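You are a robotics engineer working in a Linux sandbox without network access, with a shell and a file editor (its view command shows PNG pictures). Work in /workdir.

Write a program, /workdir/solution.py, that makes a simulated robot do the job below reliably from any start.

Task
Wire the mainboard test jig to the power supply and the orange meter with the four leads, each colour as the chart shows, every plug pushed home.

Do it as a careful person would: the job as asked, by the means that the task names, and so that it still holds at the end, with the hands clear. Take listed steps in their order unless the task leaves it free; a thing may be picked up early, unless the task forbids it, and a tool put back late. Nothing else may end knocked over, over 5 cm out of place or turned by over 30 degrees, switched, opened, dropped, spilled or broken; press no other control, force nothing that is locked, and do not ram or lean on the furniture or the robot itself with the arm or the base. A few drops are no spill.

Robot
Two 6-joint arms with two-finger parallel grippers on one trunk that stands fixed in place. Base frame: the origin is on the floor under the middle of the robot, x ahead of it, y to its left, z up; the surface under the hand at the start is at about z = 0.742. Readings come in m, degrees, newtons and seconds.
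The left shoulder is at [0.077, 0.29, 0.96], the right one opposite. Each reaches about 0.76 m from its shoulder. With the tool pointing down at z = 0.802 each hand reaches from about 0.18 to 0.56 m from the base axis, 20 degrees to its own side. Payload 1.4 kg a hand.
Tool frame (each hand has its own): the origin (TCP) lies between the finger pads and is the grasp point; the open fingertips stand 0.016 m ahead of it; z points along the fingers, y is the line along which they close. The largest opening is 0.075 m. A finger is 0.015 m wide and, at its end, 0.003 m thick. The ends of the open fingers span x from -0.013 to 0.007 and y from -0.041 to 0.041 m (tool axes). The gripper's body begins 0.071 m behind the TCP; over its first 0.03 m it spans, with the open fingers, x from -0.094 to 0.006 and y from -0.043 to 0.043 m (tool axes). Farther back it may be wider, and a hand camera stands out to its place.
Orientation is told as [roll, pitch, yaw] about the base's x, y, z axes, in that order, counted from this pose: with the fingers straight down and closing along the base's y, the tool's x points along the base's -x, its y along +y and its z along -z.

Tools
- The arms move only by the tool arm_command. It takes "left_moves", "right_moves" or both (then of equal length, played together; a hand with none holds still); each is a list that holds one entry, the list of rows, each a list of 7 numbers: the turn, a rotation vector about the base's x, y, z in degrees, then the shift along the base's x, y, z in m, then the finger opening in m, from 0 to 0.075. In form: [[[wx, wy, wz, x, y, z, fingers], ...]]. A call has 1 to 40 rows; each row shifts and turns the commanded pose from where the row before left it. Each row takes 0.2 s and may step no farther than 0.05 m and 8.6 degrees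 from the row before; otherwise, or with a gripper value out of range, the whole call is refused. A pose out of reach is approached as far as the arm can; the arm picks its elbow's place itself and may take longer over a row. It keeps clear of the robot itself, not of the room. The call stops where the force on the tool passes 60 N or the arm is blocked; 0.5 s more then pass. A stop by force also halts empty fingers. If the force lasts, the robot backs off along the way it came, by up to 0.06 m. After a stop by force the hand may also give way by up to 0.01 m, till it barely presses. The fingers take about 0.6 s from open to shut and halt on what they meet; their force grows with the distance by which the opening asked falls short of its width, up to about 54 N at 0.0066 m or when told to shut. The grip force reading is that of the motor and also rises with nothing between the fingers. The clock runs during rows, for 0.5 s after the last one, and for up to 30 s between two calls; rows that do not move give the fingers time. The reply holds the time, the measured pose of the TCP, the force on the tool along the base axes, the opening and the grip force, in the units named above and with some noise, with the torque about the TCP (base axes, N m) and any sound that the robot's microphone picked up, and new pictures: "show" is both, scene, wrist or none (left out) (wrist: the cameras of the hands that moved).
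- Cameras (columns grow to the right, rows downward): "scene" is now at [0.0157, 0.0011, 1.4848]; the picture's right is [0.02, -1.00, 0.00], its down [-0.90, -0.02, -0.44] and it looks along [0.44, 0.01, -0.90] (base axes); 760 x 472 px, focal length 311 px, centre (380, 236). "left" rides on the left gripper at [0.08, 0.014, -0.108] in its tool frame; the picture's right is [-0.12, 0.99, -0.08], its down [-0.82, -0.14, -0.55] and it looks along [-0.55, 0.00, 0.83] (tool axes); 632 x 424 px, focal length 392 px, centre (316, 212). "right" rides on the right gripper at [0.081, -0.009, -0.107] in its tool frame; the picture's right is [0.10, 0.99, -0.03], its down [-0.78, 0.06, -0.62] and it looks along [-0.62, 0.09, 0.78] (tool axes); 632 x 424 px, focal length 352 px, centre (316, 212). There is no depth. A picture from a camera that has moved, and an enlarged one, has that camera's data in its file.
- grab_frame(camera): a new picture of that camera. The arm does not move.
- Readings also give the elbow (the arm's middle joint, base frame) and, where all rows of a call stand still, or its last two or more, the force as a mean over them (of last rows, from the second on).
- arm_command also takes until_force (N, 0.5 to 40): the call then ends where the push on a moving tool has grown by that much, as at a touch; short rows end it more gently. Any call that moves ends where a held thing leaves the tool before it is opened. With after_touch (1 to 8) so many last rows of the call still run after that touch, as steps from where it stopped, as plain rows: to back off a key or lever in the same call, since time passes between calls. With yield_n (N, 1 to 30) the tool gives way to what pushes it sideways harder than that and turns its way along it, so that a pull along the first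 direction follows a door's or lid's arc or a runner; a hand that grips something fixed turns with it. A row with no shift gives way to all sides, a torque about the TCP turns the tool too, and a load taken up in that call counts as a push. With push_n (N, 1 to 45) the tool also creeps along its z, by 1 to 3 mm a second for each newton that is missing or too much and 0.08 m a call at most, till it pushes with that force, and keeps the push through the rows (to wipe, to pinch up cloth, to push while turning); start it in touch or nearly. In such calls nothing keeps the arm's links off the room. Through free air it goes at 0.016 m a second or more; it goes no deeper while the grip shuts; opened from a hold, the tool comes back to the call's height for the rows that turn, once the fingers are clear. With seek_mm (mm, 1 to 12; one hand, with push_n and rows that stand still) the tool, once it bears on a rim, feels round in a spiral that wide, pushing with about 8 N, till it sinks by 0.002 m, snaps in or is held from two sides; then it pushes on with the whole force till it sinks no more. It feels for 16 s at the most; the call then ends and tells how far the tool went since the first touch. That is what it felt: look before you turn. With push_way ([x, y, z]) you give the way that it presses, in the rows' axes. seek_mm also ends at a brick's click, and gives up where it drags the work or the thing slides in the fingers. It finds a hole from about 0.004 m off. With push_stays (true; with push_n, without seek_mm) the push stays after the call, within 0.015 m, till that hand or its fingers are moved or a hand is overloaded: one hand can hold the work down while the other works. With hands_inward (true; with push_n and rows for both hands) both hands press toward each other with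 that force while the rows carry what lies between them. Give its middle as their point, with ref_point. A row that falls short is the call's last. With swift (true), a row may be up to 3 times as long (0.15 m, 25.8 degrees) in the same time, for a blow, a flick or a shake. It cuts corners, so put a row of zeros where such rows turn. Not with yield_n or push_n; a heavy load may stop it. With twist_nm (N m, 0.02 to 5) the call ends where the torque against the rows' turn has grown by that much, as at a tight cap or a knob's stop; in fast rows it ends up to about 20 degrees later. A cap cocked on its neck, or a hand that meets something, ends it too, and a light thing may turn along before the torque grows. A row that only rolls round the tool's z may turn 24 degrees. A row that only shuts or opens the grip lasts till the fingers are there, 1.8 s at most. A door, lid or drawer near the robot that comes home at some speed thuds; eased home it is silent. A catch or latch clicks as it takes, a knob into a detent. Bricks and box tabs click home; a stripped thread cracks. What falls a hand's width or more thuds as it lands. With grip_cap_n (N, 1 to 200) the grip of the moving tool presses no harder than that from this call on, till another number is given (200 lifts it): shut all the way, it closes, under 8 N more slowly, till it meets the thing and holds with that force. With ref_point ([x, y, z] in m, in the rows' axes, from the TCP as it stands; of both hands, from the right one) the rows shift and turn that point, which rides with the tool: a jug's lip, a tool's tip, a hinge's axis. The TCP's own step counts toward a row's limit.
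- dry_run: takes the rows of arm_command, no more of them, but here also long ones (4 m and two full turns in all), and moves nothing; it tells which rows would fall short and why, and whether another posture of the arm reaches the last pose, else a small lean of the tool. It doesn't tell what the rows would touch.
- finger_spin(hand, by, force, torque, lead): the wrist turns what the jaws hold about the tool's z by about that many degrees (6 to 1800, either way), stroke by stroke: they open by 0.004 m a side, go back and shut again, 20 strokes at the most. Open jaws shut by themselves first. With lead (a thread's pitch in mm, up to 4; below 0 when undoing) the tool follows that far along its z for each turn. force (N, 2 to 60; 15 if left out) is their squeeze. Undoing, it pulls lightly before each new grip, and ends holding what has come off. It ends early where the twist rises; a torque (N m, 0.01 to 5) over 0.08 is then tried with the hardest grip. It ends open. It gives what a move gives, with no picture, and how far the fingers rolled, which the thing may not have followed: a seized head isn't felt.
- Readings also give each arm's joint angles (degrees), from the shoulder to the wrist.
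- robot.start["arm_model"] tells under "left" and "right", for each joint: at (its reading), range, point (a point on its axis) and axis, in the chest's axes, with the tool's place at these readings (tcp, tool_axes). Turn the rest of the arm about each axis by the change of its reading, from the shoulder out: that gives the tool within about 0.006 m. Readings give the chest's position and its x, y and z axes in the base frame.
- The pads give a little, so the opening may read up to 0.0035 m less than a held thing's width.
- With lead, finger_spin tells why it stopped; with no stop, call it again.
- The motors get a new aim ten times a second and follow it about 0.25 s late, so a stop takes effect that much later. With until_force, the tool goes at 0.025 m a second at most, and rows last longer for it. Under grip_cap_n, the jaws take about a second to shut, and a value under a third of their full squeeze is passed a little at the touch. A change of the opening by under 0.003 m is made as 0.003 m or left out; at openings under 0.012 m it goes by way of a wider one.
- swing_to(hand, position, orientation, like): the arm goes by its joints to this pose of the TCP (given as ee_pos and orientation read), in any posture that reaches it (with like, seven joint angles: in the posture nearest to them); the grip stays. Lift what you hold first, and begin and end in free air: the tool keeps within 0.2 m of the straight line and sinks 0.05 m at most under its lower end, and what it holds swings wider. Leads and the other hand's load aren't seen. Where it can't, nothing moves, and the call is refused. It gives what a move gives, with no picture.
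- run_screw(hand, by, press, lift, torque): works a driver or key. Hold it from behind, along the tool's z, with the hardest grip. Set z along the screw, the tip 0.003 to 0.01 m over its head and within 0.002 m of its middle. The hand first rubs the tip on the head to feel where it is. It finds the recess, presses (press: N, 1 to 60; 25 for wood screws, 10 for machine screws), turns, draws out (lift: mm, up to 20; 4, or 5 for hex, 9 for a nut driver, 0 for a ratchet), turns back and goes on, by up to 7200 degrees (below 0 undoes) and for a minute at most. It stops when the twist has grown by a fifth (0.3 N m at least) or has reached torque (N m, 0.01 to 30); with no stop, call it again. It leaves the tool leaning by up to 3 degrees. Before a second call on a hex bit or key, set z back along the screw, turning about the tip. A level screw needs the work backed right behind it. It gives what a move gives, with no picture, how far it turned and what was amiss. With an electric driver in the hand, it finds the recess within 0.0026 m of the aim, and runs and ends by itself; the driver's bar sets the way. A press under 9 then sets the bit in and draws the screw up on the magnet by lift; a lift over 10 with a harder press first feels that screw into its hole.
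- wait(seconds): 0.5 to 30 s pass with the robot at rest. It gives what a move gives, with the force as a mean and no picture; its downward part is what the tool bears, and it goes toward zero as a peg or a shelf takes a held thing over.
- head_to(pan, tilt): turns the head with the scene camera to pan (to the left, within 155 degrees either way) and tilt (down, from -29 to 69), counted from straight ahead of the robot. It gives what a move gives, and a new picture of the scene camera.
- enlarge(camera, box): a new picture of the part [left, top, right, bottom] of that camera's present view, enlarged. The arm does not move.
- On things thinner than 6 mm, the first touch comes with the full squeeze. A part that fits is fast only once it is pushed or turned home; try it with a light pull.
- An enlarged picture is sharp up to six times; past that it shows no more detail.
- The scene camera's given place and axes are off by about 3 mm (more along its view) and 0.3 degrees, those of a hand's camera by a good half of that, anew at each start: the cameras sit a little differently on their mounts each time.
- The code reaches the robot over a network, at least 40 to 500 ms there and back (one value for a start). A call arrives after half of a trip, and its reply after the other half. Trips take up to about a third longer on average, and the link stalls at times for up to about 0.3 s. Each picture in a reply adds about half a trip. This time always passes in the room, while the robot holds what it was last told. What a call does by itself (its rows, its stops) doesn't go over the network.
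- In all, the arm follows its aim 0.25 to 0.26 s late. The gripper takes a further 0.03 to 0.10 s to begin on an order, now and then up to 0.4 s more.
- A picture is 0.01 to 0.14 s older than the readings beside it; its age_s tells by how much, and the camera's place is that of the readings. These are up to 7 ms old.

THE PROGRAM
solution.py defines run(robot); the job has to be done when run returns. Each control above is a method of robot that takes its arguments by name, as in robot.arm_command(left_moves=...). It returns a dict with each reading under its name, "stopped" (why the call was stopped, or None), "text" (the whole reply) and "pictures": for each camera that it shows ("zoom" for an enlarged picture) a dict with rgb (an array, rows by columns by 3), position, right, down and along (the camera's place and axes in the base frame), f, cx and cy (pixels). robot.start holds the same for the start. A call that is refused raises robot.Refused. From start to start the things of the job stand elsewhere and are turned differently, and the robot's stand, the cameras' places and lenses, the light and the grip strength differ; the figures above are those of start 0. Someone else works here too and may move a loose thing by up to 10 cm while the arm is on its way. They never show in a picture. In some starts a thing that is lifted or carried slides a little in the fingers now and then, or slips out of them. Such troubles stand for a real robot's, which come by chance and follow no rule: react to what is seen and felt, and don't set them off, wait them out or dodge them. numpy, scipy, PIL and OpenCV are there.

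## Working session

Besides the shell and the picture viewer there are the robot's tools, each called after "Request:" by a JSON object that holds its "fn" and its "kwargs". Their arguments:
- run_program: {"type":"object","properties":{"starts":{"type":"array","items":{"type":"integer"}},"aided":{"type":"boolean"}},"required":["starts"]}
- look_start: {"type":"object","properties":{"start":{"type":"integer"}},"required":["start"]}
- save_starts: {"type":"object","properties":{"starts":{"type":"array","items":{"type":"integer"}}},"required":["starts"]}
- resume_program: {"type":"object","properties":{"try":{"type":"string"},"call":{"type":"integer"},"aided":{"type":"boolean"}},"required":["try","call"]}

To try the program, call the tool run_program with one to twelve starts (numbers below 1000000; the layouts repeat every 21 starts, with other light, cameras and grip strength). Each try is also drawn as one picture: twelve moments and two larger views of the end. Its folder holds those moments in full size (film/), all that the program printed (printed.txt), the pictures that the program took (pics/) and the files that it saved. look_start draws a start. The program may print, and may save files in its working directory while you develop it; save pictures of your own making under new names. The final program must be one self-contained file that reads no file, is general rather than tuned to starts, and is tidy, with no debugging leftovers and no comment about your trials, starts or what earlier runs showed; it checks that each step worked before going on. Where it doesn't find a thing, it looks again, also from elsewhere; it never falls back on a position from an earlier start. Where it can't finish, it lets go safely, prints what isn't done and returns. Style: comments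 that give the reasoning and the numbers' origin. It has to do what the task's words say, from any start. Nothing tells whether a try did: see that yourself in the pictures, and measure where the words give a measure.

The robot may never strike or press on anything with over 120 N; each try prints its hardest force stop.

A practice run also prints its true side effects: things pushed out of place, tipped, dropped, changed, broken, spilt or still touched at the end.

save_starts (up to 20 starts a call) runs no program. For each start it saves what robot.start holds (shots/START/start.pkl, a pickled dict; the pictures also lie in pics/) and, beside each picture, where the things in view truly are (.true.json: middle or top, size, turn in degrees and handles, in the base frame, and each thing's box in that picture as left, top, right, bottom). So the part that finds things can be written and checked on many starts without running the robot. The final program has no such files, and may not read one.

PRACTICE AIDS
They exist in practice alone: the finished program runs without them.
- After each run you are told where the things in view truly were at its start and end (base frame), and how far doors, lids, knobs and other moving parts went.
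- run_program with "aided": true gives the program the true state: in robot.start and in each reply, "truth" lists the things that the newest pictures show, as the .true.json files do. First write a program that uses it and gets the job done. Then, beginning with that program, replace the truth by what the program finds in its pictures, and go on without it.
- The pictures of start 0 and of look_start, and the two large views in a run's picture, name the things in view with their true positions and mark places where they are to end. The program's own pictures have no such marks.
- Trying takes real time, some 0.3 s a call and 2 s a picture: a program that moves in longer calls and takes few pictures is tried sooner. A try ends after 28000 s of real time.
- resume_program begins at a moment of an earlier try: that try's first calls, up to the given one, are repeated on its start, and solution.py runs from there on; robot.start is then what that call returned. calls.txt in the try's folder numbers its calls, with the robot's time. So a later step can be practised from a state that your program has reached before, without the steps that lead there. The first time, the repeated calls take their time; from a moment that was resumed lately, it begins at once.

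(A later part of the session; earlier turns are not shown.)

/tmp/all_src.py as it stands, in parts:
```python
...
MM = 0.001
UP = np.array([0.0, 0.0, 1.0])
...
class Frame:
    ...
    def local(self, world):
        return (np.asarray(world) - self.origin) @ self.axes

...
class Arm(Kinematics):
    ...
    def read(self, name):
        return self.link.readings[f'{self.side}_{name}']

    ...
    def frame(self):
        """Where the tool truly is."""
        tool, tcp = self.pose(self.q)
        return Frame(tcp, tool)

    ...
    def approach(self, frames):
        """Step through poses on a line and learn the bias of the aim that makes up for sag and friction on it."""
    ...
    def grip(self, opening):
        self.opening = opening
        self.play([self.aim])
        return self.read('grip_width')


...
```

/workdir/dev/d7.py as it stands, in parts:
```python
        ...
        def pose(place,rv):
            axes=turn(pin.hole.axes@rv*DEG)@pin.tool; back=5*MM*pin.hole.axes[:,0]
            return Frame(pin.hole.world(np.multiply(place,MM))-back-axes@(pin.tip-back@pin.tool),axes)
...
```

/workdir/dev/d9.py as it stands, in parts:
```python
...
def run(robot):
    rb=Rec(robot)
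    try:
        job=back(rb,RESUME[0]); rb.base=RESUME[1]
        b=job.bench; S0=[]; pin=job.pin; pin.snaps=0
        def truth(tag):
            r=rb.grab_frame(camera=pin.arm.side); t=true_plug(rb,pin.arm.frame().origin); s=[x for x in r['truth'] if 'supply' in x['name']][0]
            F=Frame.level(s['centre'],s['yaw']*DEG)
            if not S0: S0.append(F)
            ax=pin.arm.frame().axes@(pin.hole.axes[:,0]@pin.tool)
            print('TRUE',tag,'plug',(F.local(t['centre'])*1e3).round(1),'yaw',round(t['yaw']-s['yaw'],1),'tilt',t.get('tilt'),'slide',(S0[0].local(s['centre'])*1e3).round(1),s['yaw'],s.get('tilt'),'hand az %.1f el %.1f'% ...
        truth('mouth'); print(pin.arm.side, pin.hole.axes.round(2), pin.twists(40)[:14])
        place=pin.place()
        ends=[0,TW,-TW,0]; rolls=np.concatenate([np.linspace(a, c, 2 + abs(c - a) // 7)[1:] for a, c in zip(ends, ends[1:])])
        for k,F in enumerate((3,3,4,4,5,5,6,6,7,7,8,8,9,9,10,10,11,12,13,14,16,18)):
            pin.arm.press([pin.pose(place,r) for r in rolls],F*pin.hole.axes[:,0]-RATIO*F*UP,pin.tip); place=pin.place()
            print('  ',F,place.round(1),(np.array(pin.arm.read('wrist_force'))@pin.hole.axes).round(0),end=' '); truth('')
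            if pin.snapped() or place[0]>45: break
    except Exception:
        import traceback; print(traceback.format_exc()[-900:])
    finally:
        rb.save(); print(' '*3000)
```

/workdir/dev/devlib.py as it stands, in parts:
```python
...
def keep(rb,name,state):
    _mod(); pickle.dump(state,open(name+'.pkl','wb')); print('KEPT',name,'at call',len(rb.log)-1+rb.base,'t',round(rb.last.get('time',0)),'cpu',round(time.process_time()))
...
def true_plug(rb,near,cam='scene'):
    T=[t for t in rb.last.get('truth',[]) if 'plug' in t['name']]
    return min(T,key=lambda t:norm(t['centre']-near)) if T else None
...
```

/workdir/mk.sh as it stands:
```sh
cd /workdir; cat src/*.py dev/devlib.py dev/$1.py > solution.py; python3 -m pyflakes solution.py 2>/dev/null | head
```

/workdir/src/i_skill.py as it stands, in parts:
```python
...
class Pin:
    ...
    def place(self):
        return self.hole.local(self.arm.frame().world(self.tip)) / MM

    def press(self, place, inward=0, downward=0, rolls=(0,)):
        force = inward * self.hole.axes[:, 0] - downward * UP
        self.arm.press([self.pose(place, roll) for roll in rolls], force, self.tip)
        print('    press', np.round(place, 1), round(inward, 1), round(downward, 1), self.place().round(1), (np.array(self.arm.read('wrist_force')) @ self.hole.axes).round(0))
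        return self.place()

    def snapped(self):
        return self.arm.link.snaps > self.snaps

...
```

```bash
cd /workdir && awk '/supply - black/{f=1} /meter V/{f=0} f' runs/041_start5/printed.txt | grep -v "^ *$" | sed 's/    press //; s/  */ /g' | awk 'NR>18' | cut -c1-100 | awk '{printf "%s%s", $0, (NR%2?"   ||   ":"\n")}' | head -52
```

```text
[ 4.2 -1.5 0. ] 2.5 0 [ 5. -0.1 -2.6] [-3. -1. -2.]   ||   [ 4.2 -1.5 2. ] 2.5 0 [ 6.2 -0.1 -1.4] [-1. -1. -2.]
[ 4.2 -1.4 4. ] 2.5 0 [ 7.5 -0.4 -0.6] [-5. -1. -6.]   ||   [ 7.5 -0.4 -0.6] 3.0 3 [ 7.4 1. -0.5] [-5. -2. -3.]
[ 7.4 1. -0.5] 3.8 3 [ 6.9 1.9 -1.1] [-3. -3. -2.]   ||   [ 6.9 1.9 -1.1] 4.7 3 [ 7.1 2.4 -1.3] [-3. -3. -2.]
[ 7.1 2.4 -1.3] 5.9 3 [ 7.4 2.4 -1.7] [-3. -3. 0.]   ||   [ 7.4 2.4 -1.7] 7.3 3 [ 7.9 2.2 -1.8] [-4. -2. -0.]
[ 7.9 2.2 -1.8] 8.8 3 [11. 2.1 -2.9] [-1. -3. 3.]   ||   [11. 2.1 -2.9] 8.5 3 [12.5 2.2 -2.5] [-1. -1. 3.]
[12.5 2.2 -2.5] 9.0 3 [14.1 1.9 -2.4] [-7. -2. -1.]   ||   [14.1 1.9 -2.4] 9.5 3 [15.9 2.1 -2.7] [-9. -4. -1.]
[15.9 2.1 -2.7] 9.9 3 [17.5 2.1 -2.7] [-6. -4. 1.]   ||   [17.5 2.1 -2.7] 10.5 3 [20. 1.8 -2.9] [-4. -2. 5.]
[20. 1.8 -2.9] 10.3 3 [22.2 2. -2.9] [-5. -3. 2.]   ||   [22.2 2. -2.9] 10.2 3 [24. 2.2 -2.9] [-3. -3. 6.]
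[24. 2.2 -2.9] 10.5 3 [25.9 2.4 -2.8] [-6. -1. 0.]   ||   [25.9 2.4 -2.8] 10.7 3 [27.8 3.1 -3.1] [-3. -3. 2.]
[27.8 3.1 -3.1] 10.7 3 [29.5 3.9 -3.5] [-8. -3. 1.]   ||   [29.5 3.9 -3.5] 11.2 3 [31.7 4.6 -3.8] [-7. -3. 2.]
[31.7 4.6 -3.8] 11.2 3 [33.7 5.1 -4.2] [-3. -3. 4.]   ||   [33.7 5.1 -4.2] 11.2 3 [35.6 5.5 -4.2] [-6. -3. 4.]
[35.6 5.5 -4.2] 11.4 3 [37.6 6.4 -4.1] [-7. -2. 4.]   ||   [37.6 6.4 -4.1] 11.4 3 [39.4 7. -4.7] [-4. -4. 5.]
[37.1 6.9 -5.3] 1.5 0 [37. 7.1 -3.5] [8. 1. 6.]   ||   [37. 7.1 -3.5] 0 0 [36.8 7.8 -2.5] [2. 1. 2.]
[36.5 7.1 -2.5] 3.0 3 [36.1 7.9 -2.4] [ 2. -3. 0.]   ||   [36.1 7.9 -2.4] 3.8 3 [36.3 7.9 -2.5] [-1. -3. 2.]
[36.3 7.9 -2.5] 4.7 3 [36.6 8.1 -2.7] [ 0. -3. 1.]   ||   [36.6 8.1 -2.7] 5.8 3 [37. 8.1 -3. ] [-0. -1. 3.]
[37. 8.1 -3. ] 7.1 3 [37.3 8.4 -3.4] [ 0. -3. 3.]   ||   [37.3 8.4 -3.4] 8.8 3 [38.1 8.2 -3.6] [-1. -2. 4.]
[38.1 8.2 -3.6] 10.5 3 [38.8 8.1 -3.9] [-6. -3. 1.]   ||   [38.8 8.1 -3.9] 12.7 3 [40.7 8.4 -4.6] [-2. -4. 4.]
[40.7 8.4 -4.6] 13.5 3 [41.8 8.6 -5.1] [-5. -3. 6.]   ||   [41.8 8.6 -5.1] 15.4 3 [43.2 8.3 -5.8] [-5. -4. 8.]
[43.2 8.3 -5.8] 17.3 3 [45.2 7.9 -6.8] [-4. -1. 11.]   ||   [45.2 7.9 -6.8] 18.1 3 [46.7 7.6 -6.8] [-6. -3. 8.]
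[46.7 7.6 -6.8] 19.4 3 [49.4 7.4 -7.6] [-4. -2. 12.]   ||   [49.4 7.4 -7.6] 19.0 3 [51.5 7.4 -7.6] [-2. -2. 13.]
[51.5 7.4 -7.6] 18.8 3 [54.4 7.4 -7.7] [-5. -4. 10.]   ||   [54.4 7.4 -7.7] 18.0 3 [56.3 7.3 -7.2] [-11. -4. 6.]
[56.3 7.3 -7.2] 17.9 3 [58.8 7.4 -7.5] [-3. -3. 13.]   ||   [58.8 7.4 -7.5] 17.4 3 [60.7 7.3 -7.4] [-0. -3. 12.]
[60.7 7.3 -7.4] 17.4 3 [62.9 7.3 -7.2] [-8. -4. 8.]   ||   [59.4 7.2 -7.8] 1.5 0 [58.2 7.6 -5.4] [ 8. 1. 10.]
[58.2 7.6 -5.4] 0 0 [55.9 8.4 -4.5] [1. 0. 1.]   ||   [55.9 6.9 -4.4] 3.0 3 [55.1 7.6 -3.9] [ 4. -2. 0.]
[55.1 7.6 -3.9] 3.8 3 [55.2 7.8 -4.2] [ 0. -3. -1.]   ||   [55.2 7.8 -4.2] 4.7 3 [55.4 7.7 -4.6] [ 1. -3. 0.]
[55.4 7.7 -4.6] 5.9 3 [56. 7.9 -4.6] [ 1. -3. 1.]   ||   [56. 7.9 -4.6] 7.1 3 [56. 7.9 -4.8] [-3. -3. 0.]
[56. 7.9 -4.8] 8.9 3 [56.8 7.8 -5.5] [-4. -2. 2.]   ||   [56.8 7.8 -5.5] 10.6 3 [57.5 8.3 -5.8] [-4. -4. 0.]
[57.5 8.3 -5.8] 12.8 3 [58.3 8.2 -6.8] [-3. -3. 3.]   ||   [58.3 8.2 -6.8] 15.4 3 [60.4 8. -7.8] [-6. -3. 5.]
[60.4 8. -7.8] 16.2 3 [62.1 7.8 -8.2] [-4. -3. 7.]   ||   [62.1 7.8 -8.2] 17.1 3 [64.2 7.4 -8.6] [-4. -3. 8.]
[64.2 7.4 -8.6] 17.3 3 [66.3 7.6 -8.8] [-6. -4. 9.]   ||   [66.3 7.6 -8.8] 17.3 3 [67.6 7.2 -8.4] [-8. -5. 8.]
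[67.6 7.2 -8.4] 18.9 3 [70.3 7.7 -9.6] [-5. -4. 11.]   ||   [70.3 7.7 -9.6] 18.5 3 [73.2 7.8 -9.8] [-5. -2. 12.]
[73.2 7.8 -9.8] 17.6 3 [74.5 6.7 -9.3] [-5. -3. 12.]   ||   [74.5 6.7 -9.3] 18.6 3 [75.8 5.4 -8.8] [-9. -3. 11.]
[75.8 5.4 -8.8] 20.8 3 [78.1 4. -8.5] [-11. -4. 11.]   ||   [78.1 4. -8.5] 21.3 3 [79.1 2.9 -8.2] [-12. -5. 11.]
[79.1 2.9 -8.2] 24.0 3 [81.1 1.1 -8.6] [-14. -7. 12.]   ||   [81.1 1.1 -8.6] 25.6 3 [83.4 -1. -8.5] [-16. -6. 11.]
[78.2 -1.1 -9.1] 1.5 0 [75.8 -0.3 -4.9] [ 6. -1. 9.]   ||    held [ 12.2 -6.9 -18.2] [4.5, 1.0, 13.1]
KEPT s7 at call 586 t 0 cpu 25   ||    task meter COM [ 0.32 -0.2 ] 261 covered 0.7 crowd 0 3.7
```

```bash
cd /workdir && awk '/^meter V/{f=1} f' runs/041_start5/printed.txt | grep press | grep -v " 2.5 0 \| 0 0 " | sed 's/    press //; s/  */ /g' | cut -c1-100; echo; grep press runs/034_start5/printed.txt | sed 's/    press //; s/  */ /g' | grep -v " 2.5 0 \| 0 0 " | cut -c1-100 | head -40; grep -B1 TRUE runs/040_start5/printed.txt | grep press | sed 's/    press //; s/  */ /g'
```

```text
[ 5.4 0.3 -1. ] 6.0 0 [ 7.8 1. -2.1] [-6. -1. -1.]
[ 7.8 0.3 -1. ] 6.6 0 [10.8 0.4 -2.9] [-3. -0. 5.]
[10.8 0.3 -1. ] 6.3 0 [13. 1.5 -2.5] [-7. 0. -1.]
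[13. 0.3 -1. ] 6.2 0 [14. 1.5 -2.2] [-12. -0. -7.]
[14. 0.3 -1. ] 7.0 0 [14.5 1.6 -2.3] [-13. -0. -8.]
[14.5 0.3 -1. ] 8.4 0 [15.9 1.6 -2.8] [-14. -0. -9.]
[15.9 0.3 -1. ] 9.4 0 [19. 1.4 -3.8] [-7. -1. 1.]
[17.1 1.4 -3.8] 1.5 0 [15.7 1.3 -1.6] [ 1. -0. 1.]
[ 7.3 0. -1.5] 6.0 0 [ 9.5 1.5 -3. ] [-4. -0. -0.]
[ 9.5 0. -1.5] 6.7 0 [12.8 1.6 -3.6] [1. 0. 6.]
[12.8 0. -1.5] 6.3 0 [14.8 0.9 -3.4] [-6. 0. -0.]
[14.8 0. -1.5] 6.3 0 [15.8 0. -2.8] [-13. -1. -9.]
[15.8 0. -1.5] 7.0 0 [16.5 -0.2 -2.9] [-15. -2. -10.]
[16.5 0. -1.5] 8.3 0 [17.3 0.2 -3.4] [-13. 0. -5.]
[17.3 0. -1.5] 9.9 0 [19.2 0.1 -4.7] [-17. -1. -8.]
[19.2 0. -1.5] 10.4 0 [22.8 0.8 -5. ] [-13. -1. -2.]
[20.7 0.8 -5. ] 1.5 0 [18.6 1.4 -2.1] [-1. -1. 0.]

[ 6.3 -0.2 -2. ] 4 0.0 [ 7.5 -0.3 -2.4] [-1. -1. 1.]
[ 7.5 -0.2 -2. ] 6 0.0 [ 9.3 -0.4 -2.8] [-4. -1. 1.]
[ 9.3 -0.2 -2. ] 8 0.0 [13. -0.7 -3.8] [-1. -1. 9.]
[13. -0.2 -2. ] 10 0.0 [16.7 -0.2 -5. ] [-8. -1. 2.]
[16.7 -0.2 -2. ] 12 0.0 [21.5 -0.6 -6.2] [-10. -1. 3.]
[19.1 -0.6 -6.2] 1.5 0 [16.2 -0.9 -2.4] [ 6. -1. 9.]
[ 2.9 -1.6 1.9] 4 0.0 [ 4.1 -1.8 0.9] [-4. 2. -1.]
[ 4.1 -1.6 1.9] 6 0.0 [ 6.1 -1.9 0.8] [-8. -5. -1.]
[ 6.1 -1.6 1.9] 8 0.0 [11.8 -2.4 -0. ] [-7. -6. -1.]
[11.8 -1.6 1.9] 10 0.0 [13.8 -2.6 0.4] [-12. -4. -4.]
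[13.8 -1.6 1.9] 12 0.0 [14.9 -2.5 0.9] [-16. -2. -4.]
[14.9 -1.6 1.9] 14 0.0 [15.9 -2.9 1.1] [-18. -4. -5.]
[15.9 -1.6 1.9] 16 0.0 [17.4 -3.7 1.4] [-21. 2. -5.]
[17.4 -1.6 1.9] 18 0.0 [22.6 -4.7 0.7] [-22. 1. -4.]
[19. -4.7 0.7] 1.5 0 [14.7 -1.9 2.7] [-4. 7. -3.]
[ 4.1 -0.2 -0.9] 4 0.0 [ 6. 1.2 -1.7] [-4. 1. -1.]
[ 6. -0.2 -0.9] 6 0.0 [10. 1.7 -2.3] [-6. 0. -1.]
[10. -0.2 -0.9] 8 0.0 [13.4 1. -3.1] [-9. 0. -0.]
[13.4 -0.2 -0.9] 10 0.0 [16.7 0.6 -3.9] [-18. -0. -10.]
[16.7 -0.2 -0.9] 12 0.0 [21.2 1.8 -4.9] [-20. 0. -7.]
[18.8 1.8 -4.9] 1.5 0 [15.7 2.6 -1.3] [-5. -1. -2.]
[1. 1.8 1.6] 4 0.0 [3.1 1.5 0.1] [-4. -3. -2.]
[3.1 1.8 1.6] 6 0.0 [ 7.9 1.6 -0.3] [-4. -4. -0.]
[7.9 1.8 1.6] 8 0.0 [10.2 2.1 -0.1] [-10. -4. -5.]
[10.2 1.8 1.6] 10 0.0 [11.7 2.3 -0.1] [-14. -2. -6.]
[11.7 1.8 1.6] 12 0.0 [16.2 2.9 -0.9] [-13. -3. -3.]
[13.8 2.9 -0.9] 1.5 0 [12.9 1.1 0.5] [-4. -2. -1.]
[8.7 0.6 2. ] 2.5 0 [11.7 -0.6 -1.5] [-8. -2. -8.]
[11.7 -0.6 -1.5] 3 3 [12.6 -1. -2. ] [-3. -1. -2.]
[12.6 -1. -2. ] 3 3 [13. -1.9 -1.5] [-4. -0. -6.]
[13. -1.9 -1.5] 4 3 [16.1 -1.7 -2.8] [2. 1. 4.]
[16.1 -1.7 -2.8] 4 3 [17.2 -1.8 -2.4] [-4. -2. -2.]
[17.2 -1.8 -2.4] 5 3 [18.2 -1.9 -2.5] [-4. 0. -3.]
[18.2 -1.9 -2.5] 5 3 [19.1 -2.3 -2.3] [-11. -2. -6.]
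[19.1 -2.3 -2.3] 6 3 [19.7 -2.3 -2.3] [-9. -2. -5.]
[19.7 -2.3 -2.3] 6 3 [23. -2. -3.3] [ 1. -0. 6.]
```

```bash
cd /workdir && python3 - <<'EOF'
import cv2,numpy as np
im=cv2.imread('runs/041_start5/film.png'); print(im.shape)
a=cv2.resize(im[600:1000,0:640][40:300,100:600],None,fx=2.4,fy=2.4,interpolation=cv2.INTER_CUBIC)
cv2.imwrite('view/a.png',a)
EOF
ls runs/041_start5/film
```

```text
(1000, 1280, 3)
00_664s.png
01_718s.png
02_798s.png
03_845s.png
04_917s.png
05_1021s.png
06_1138s.png
07_1266s.png
08_1383s.png
09_1456s.png
10_1553s.png
11_1569s.png
```

View /workdir/view/a.png

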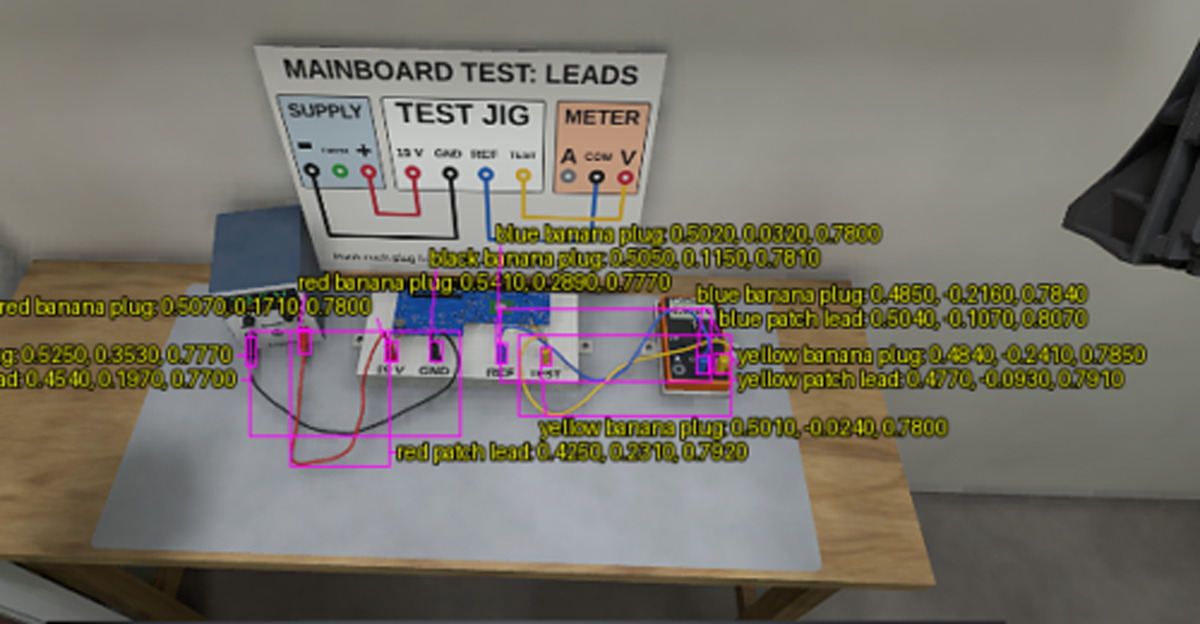

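```bash
cd /workdir && python3 - <<'EOF'
s=open('dev/d9.py').read()
a=s.index("        for k,F in enumerate"); b=s.index("    except Exception")
s=s[:a]+'''        for k,F in enumerate((5,6,6,7,7)):
            pin.arm.press([pin.pose(place,r) for r in rolls],F*pin.hole.axes[:,0]-4*UP,pin.tip); place=pin.place()
            print('  ',F,place.round(1),(np.array(pin.arm.read('wrist_force'))@pin.hole.axes).round(0),end=' '); truth('')
            if place[0]>12.5: break
        pin.press(place-[1,0,0]); place=pin.place()
        pin.arm.grip(pin.arm.read('grip_width')+8*MM); truth('open'); print('surface',pin.surface)
        t=true_plug(rb,pin.arm.frame().origin); print('plug in hole frame',pin.hole.local(t['centre'])*1e3)
        for roll in (0,-14,14):
            pin.arm.approach([pin.pose(place+[d,0,0],roll) for d in (-6,-3,0)])
            out=[]
            for d in range(2,22,2):
                pin.arm.press([pin.pose(place+[d,0,0],roll)]); p=pin.place(); out.append((round(p[0],1),int((np.array(pin.arm.read('wrist_force'))@pin.hole.axes)[0])))
                if place[0]+d-p[0]>3.5: break
            print('roll',roll,out); truth('felt')
            pin.arm.press([pin.pose(place+[-8,0,0],roll)])
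'''+s[b:]
open('dev/d10.py','w').write(s)
EOF
bash mk.sh d10
```

```text
(no output)
```

Request:
{"fn": "resume_program", "kwargs": {"try": "042_start5", "call": 420, "aided": true}}

```text
start 5: the program ran to its end; ended at 827 s after 50 calls; force stops 0; side effects: the hand isn't clear of rig black lead b; picture: runs/045_start5/film.png
truly, at the start (base frame, m): red patch lead middle [0.395, 0.059, 0.75]; red banana plug middle [0.406, 0.292, 0.751], turned 3.0 degrees; red banana plug middle [0.399, -0.17, 0.755], turned 15.0 degrees; yellow patch lead middle [0.399, -0.018, 0.75]; yellow banana plug middle [0.393, 0.209, 0.751], turned 15.0 degrees; yellow banana plug middle [0.404, -0.249, 0.751], turned 2.0 degrees; black patch lead middle [0.387, 0.134, 0.749]; black banana plug middle [0.34, 0.364, 0.751], turned 10.0 degrees; black banana plug middle [0.435, -0.096, 0.751], turned 13.0 degrees; blue patch lead middle [0.4, -0.094, 0.749]; blue banana plug middle [0.372, 0.137, 0.751], turned -1.0 degrees; blue banana plug middle [0.441, -0.324, 0.751], turned 2.0 degrees; small power supply middle [0.536, 0.316, 0.806], turned -73.0 degrees; orange meter middle [0.537, -0.218, 0.763], turned -92.0 degrees
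truly, at the end (base frame, m): red patch lead middle [0.371, 0.215, 0.793]; red banana plug middle [0.507, 0.171, 0.78], turned 42.0 degrees; red banana plug middle [0.337, 0.373, 0.751], turned 77.0 degrees; yellow patch lead middle [0.385, -0.063, 0.776]; yellow banana plug middle [0.352, -0.254, 0.751], turned -166.0 degrees; yellow banana plug middle [0.5, -0.024, 0.78], turned -63.0 degrees; black patch lead middle [0.439, 0.166, 0.778]; black banana plug middle [0.505, 0.115, 0.781], turned 71.0 degrees; black banana plug middle [0.455, 0.326, 0.777], turned -63.0 degrees; blue patch lead middle [0.398, -0.059, 0.774]; blue banana plug middle [0.292, -0.241, 0.751], turned 81.0 degrees; blue banana plug middle [0.502, 0.032, 0.78], turned -123.0 degrees; small power supply middle [0.538, 0.316, 0.806], turned -73.0 degrees
```

```bash
cd /workdir; cat runs/045_start5/printed.txt | grep -v "^ *$" | cut -c1-260 | head -40
```

```text
TRUE mouth plug [-34.  -80.6 -29. ] yaw -6.0 tilt 89 slide [0. 0. 0.] -73.0 0 hand az 16.0 el 0.2 snap False
left [[ 0.96  0.28  0.04]
 [ 0.28 -0.95 -0.13]
 [-0.    0.14 -0.99]] [  6.6667  13.3333  20.      13.3333   6.6667   0.      -6.6667 -13.3333 -20.     -13.3333  -6.6667   0.       6.6667  13.3333]
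   5 [ 8.9 -0.4 -1.2] [-6. -1. -3.] TRUE  plug [-33.8 -79.6 -29. ] yaw -6.0 tilt 89 slide [0. 0. 0.] -73.0 0 hand az 16.3 el -0.1 snap False
   6 [10.  -0.9 -1.3] [-10.  -1.  -5.] TRUE  plug [-33.8 -79.6 -29. ] yaw -7.0 tilt 89 slide [0. 0. 0.] -73.0 0 hand az 16.2 el -0.2 snap False
   6 [12.5 -0.3 -1.9] [-2.  0.  3.] TRUE  plug [-33.8 -76.4 -29. ] yaw -5.0 tilt 89 slide [0. 0. 0.] -73.0 0 hand az 16.2 el 0.1 snap False
    press [11.5 -0.3 -1.9] 0 0 [11.9  1.  -1.5] [ 2. -0.  4.]
TRUE open plug [-33.8 -76.4 -28. ] yaw -8.0 tilt 89 slide [0. 0. 0.] -73.0 0 hand az 15.8 el -0.3 snap False
surface 4.498971039936992
plug in hole frame [-19.5674  -0.6194  -6.8432]
roll 0 [(15.0, -2), (16.4, -2), (18.6, -2), (20.6, 0), (22.6, -1), (22.7, -3), (23.2, -5), (24.0, -6)]
TRUE felt plug [-33.8 -76.4 -29. ] yaw -3.0 tilt 90 slide [0.3 1.  0. ] -73.0 0 hand az 16.2 el -0.9 snap False
roll -14 [(13.5, 0), (15.4, -1), (16.9, -2), (19.6, -1), (20.3, -3), (22.8, -2), (23.3, -3), (23.8, -5)]
TRUE felt plug [-34.1 -77.4 -29. ] yaw 6.0 tilt 91 slide [0.6 1.9 0. ] -73.0 0 hand az 16.2 el -0.9 snap False
roll 14 [(14.3, -1), (16.0, -2), (18.1, -1), (20.0, -2), (22.2, -1), (23.8, -2), (24.8, -3), (24.8, -4), (25.3, -4)]
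TRUE felt plug [-33.8 -76.4 -29. ] yaw 9.0 tilt 92 slide [0.6 1.9 0. ] -73.0 0 hand az 16.2 el -1.3 snap False
```

```bash
cd /workdir && python3 - <<'EOF'
s=open('dev/d9.py').read()
a=s.index("        for k,F in enumerate"); b=s.index("    except Exception")
s=s[:a]+'''        for k,F in enumerate((5,6,6,7,7)):
            pin.arm.press([pin.pose(place,r) for r in rolls],F*pin.hole.axes[:,0]-4*UP,pin.tip); place=pin.place()
            print('  ',F,place.round(1),(np.array(pin.arm.read('wrist_force'))@pin.hole.axes).round(0),end=' '); truth('')
            if place[0]>12.5: break
        keep(rb,'m',job)
        ends=[0,27,-27,0]; rolls=np.concatenate([np.linspace(a, c, 2 + abs(c - a) // 7)[1:] for a, c in zip(ends, ends[1:])])
        for k,F in enumerate([3]*6+[4]*6+[5]*6+[6]*6):
            pin.arm.press([pin.pose(place,r*(-1)**k) for r in rolls],F*pin.hole.axes[:,0]-3*UP,pin.tip); place=pin.place()
            print('  ',F,place.round(1),(np.array(pin.arm.read('wrist_force'))@pin.hole.axes).round(0),end=' '); truth('')
            if pin.snapped(): break
'''+s[b:]
open('dev/d10.py','w').write(s)
EOF
bash mk.sh d10
```

```text
(no output)
```

Request:
{"fn": "resume_program", "kwargs": {"try": "042_start5", "call": 420, "aided": true}}

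```text
start 5: the program ran to its end; ended at 891 s after 57 calls; force stops 0; side effects: rig black lead b is still touched; picture: runs/046_start5/film.png
truly, at the start (base frame, m): red patch lead middle [0.395, 0.059, 0.75]; red banana plug middle [0.406, 0.292, 0.751], turned 3.0 degrees; red banana plug middle [0.399, -0.17, 0.755], turned 15.0 degrees; yellow patch lead middle [0.399, -0.018, 0.75]; yellow banana plug middle [0.393, 0.209, 0.751], turned 15.0 degrees; yellow banana plug middle [0.404, -0.249, 0.751], turned 2.0 degrees; black patch lead middle [0.387, 0.134, 0.749]; black banana plug middle [0.34, 0.364, 0.751], turned 10.0 degrees; black banana plug middle [0.435, -0.096, 0.751], turned 13.0 degrees; blue patch lead middle [0.4, -0.094, 0.749]; blue banana plug middle [0.372, 0.137, 0.751], turned -1.0 degrees; blue banana plug middle [0.441, -0.324, 0.751], turned 2.0 degrees; small power supply middle [0.536, 0.316, 0.806], turned -73.0 degrees; orange meter middle [0.537, -0.218, 0.763], turned -92.0 degrees
truly, at the end (base frame, m): red patch lead middle [0.371, 0.215, 0.793]; red banana plug middle [0.507, 0.171, 0.78], turned 42.0 degrees; red banana plug middle [0.337, 0.373, 0.751], turned 77.0 degrees; yellow patch lead middle [0.385, -0.063, 0.776]; yellow banana plug middle [0.352, -0.254, 0.751], turned -166.0 degrees; yellow banana plug middle [0.5, -0.024, 0.78], turned -63.0 degrees; black patch lead middle [0.44, 0.164, 0.778]; black banana plug middle [0.505, 0.115, 0.781], turned 71.0 degrees; black banana plug middle [0.455, 0.326, 0.777], turned -71.0 degrees; blue patch lead middle [0.398, -0.059, 0.774]; blue banana plug middle [0.292, -0.241, 0.751], turned 81.0 degrees; blue banana plug middle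 [0.502, 0.032, 0.78], turned -123.0 degrees; small power supply middle [0.536, 0.316, 0.806], turned -73.0 degrees
```

```bash
cd /workdir; cat runs/046_start5/printed.txt | grep -v "^ *$" | sed 's/  */ /g; s/hand az.*snap//' | cut -c1-200 | head -40
```

```text
TRUE mouth plug [-34. -80.6 -29. ] yaw -6.0 tilt 89 slide [0. 0. 0.] -73.0 0  False
left [[ 0.96 0.28 0.04]
 [ 0.28 -0.95 -0.13]
 [-0. 0.14 -0.99]] [ 6.6667 13.3333 20. 13.3333 6.6667 0. -6.6667 -13.3333 -20. -13.3333 -6.6667 0. 6.6667 13.3333]
 5 [ 9. -0.5 -1.3] [-6. -1. -3.] TRUE plug [-33.8 -79.6 -29. ] yaw -7.0 tilt 89 slide [0. 0. 0.] -73.0 0  False
 6 [10. -0.8 -1.2] [-11. -1. -6.] TRUE plug [-33.8 -79.6 -29. ] yaw -8.0 tilt 89 slide [0. 0. 0.] -73.0 0  False
 6 [12.4 0.3 -1.9] [0. 0. 4.] TRUE plug [-33.8 -76.4 -28. ] yaw -6.0 tilt 89 slide [0. 0. 0.] -73.0 0  False
 7 [13.7 -0.4 -2. ] [-6. -1. -0.] TRUE plug [-33.5 -75.5 -28. ] yaw -8.0 tilt 89 slide [0. 0. 0.] -73.0 0  False
KEPT m at call 429 t 0 cpu 1
 3 [13.1 -0.5 -1. ] [-6. -1. -3.] TRUE plug [-33.5 -75.5 -28. ] yaw -9.0 tilt 89 slide [0. 0. 0.] -73.0 0  False
 3 [13. -1.3 -0.8] [-5. 2. -6.] TRUE plug [-33.5 -75.5 -28. ] yaw -10.0 tilt 89 slide [0. 0. 0.] -73.0 0  False
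 3 [13.4 -1. -0.9] [-8. -0. -5.] TRUE plug [-33.5 -75.5 -29. ] yaw -5.0 tilt 89 slide [0. 0. 0.] -73.0 0  False
 3 [13.2 -1.2 -0.6] [-7. 1. -7.] TRUE plug [-33.5 -75.5 -29. ] yaw -8.0 tilt 89 slide [0. 0. 0.] -73.0 0  False
 3 [13.2 -0.3 -0.4] [-8. -0. -9.] TRUE plug [-33.5 -75.5 -29. ] yaw -4.0 tilt 90 slide [0. 0. 0.] -73.0 0  False
 3 [13. -1.1 -0.4] [-7. 1. -8.] TRUE plug [-33.5 -75.5 -29. ] yaw -6.0 tilt 89 slide [0. 0. 0.] -73.0 0  False
 4 [13.8 -0.8 -0.7] [-10. -0. -8.] TRUE plug [-33.2 -74.5 -29. ] yaw -3.0 tilt 90 slide [0. 0. 0.] -73.0 0  False
 4 [13.7 -1.3 -0.6] [-6. 1. -7.] TRUE plug [-33.5 -75.5 -29. ] yaw -6.0 tilt 89 slide [0. 0. 0.] -73.0 0  False
 4 [13.9 -0.9 -0.9] [-8. -1. -6.] TRUE plug [-33.2 -74.5 -29. ] yaw -4.0 tilt 90 slide [0. 0. 0.] -73.0 0  False
 4 [13.5 -1.5 -0.5] [-4. 1. -8.] TRUE plug [-33.5 -75.5 -29. ] yaw -5.0 tilt 90 slide [0. 0. 0.] -73.0 0  False
 4 [14. -1. -0.5] [-10. -1. -7.] TRUE plug [-33.2 -74.5 -29. ] yaw -3.0 tilt 90 slide [0. 0. 0.] -73.0 0  False
 4 [13.9 -1.5 -0.1] [-11. 0. -13.] TRUE plug [-33.2 -74.5 -29. ] yaw -3.0 tilt 90 slide [0. 0. 0.] -73.0 0  False
 5 [14.8 -0.9 -0.6] [-12. -1. -9.] TRUE plug [-33.2 -74.5 -29. ] yaw -1.0 tilt 90 slide [0. 0. 0.] -73.0 0  False
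 5 [14.6 -1.4 -0.8] [-7. 1. -7.] TRUE plug [-34.2 -74.2 -29. ] yaw -3.0 tilt 90 slide [0. 0. 0.] -73.0 0  False
 5 [14.7 -1. -0.8] [-12. -1. -7.] TRUE plug [-33.2 -74.5 -29. ] yaw 0.0 tilt 90 slide [0. 0. 0.] -73.0 0  False
 5 [14.2 -1.4 -0.8] [-5. 1. -6.] TRUE plug [-34.2 -74.2 -29. ] yaw -3.0 tilt 90 slide [0. 0. 0.] -73.0 0  False
 5 [14.6 -1. -0.8] [-13. -0. -10.] TRUE plug [-33.2 -74.5 -29. ] yaw -1.0 tilt 90 slide [0. 0. 0.] -73.0 0  False
 5 [13.8 -1.5 -0.5] [-5. 1. -6.] TRUE plug [-33.2 -74.5 -29. ] yaw -1.0 tilt 90 slide [0. 0. 0.] -73.0 0  False
 6 [14.6 -1.1 -1. ] [-9. -1. -3.] TRUE plug [-33.2 -74.5 -29. ] yaw 1.0 tilt 90 slide [0. 0. 0.] -73.0 0  False
 6 [14.4 -1.6 -0.9] [-7. 1. -5.] TRUE plug [-34.2 -74.2 -29. ] yaw -1.0 tilt 90 slide [0. 0. 0.] -73.0 0  False
 6 [14.8 -1.3 -0.9] [-13. -1. -8.] TRUE plug [-33.2 -74.5 -29. ] yaw 1.0 tilt 90 slide [0. 0. 0.] -73.0 0  False
 6 [14.3 -1.8 -0.8] [-4. 2. -5.] TRUE plug [-34.2 -74.2 -29. ] yaw -1.0 tilt 90 slide [0. 0. 0.] -73.0 0  False
 6 [14.7 -1.3 -0.9] [-13. -2. -7.] TRUE plug [-33.2 -74.5 -29. ] yaw 2.0 tilt 91 slide [0. 0. 0.] -73.0 0  False
 6 [14.1 -1.8 -0.9] [-5. 2. -5.] TRUE plug [-33.2 -74.5 -29. ] yaw 2.0 tilt 90 slide [0. 0. 0.] -73.0 0  False
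```

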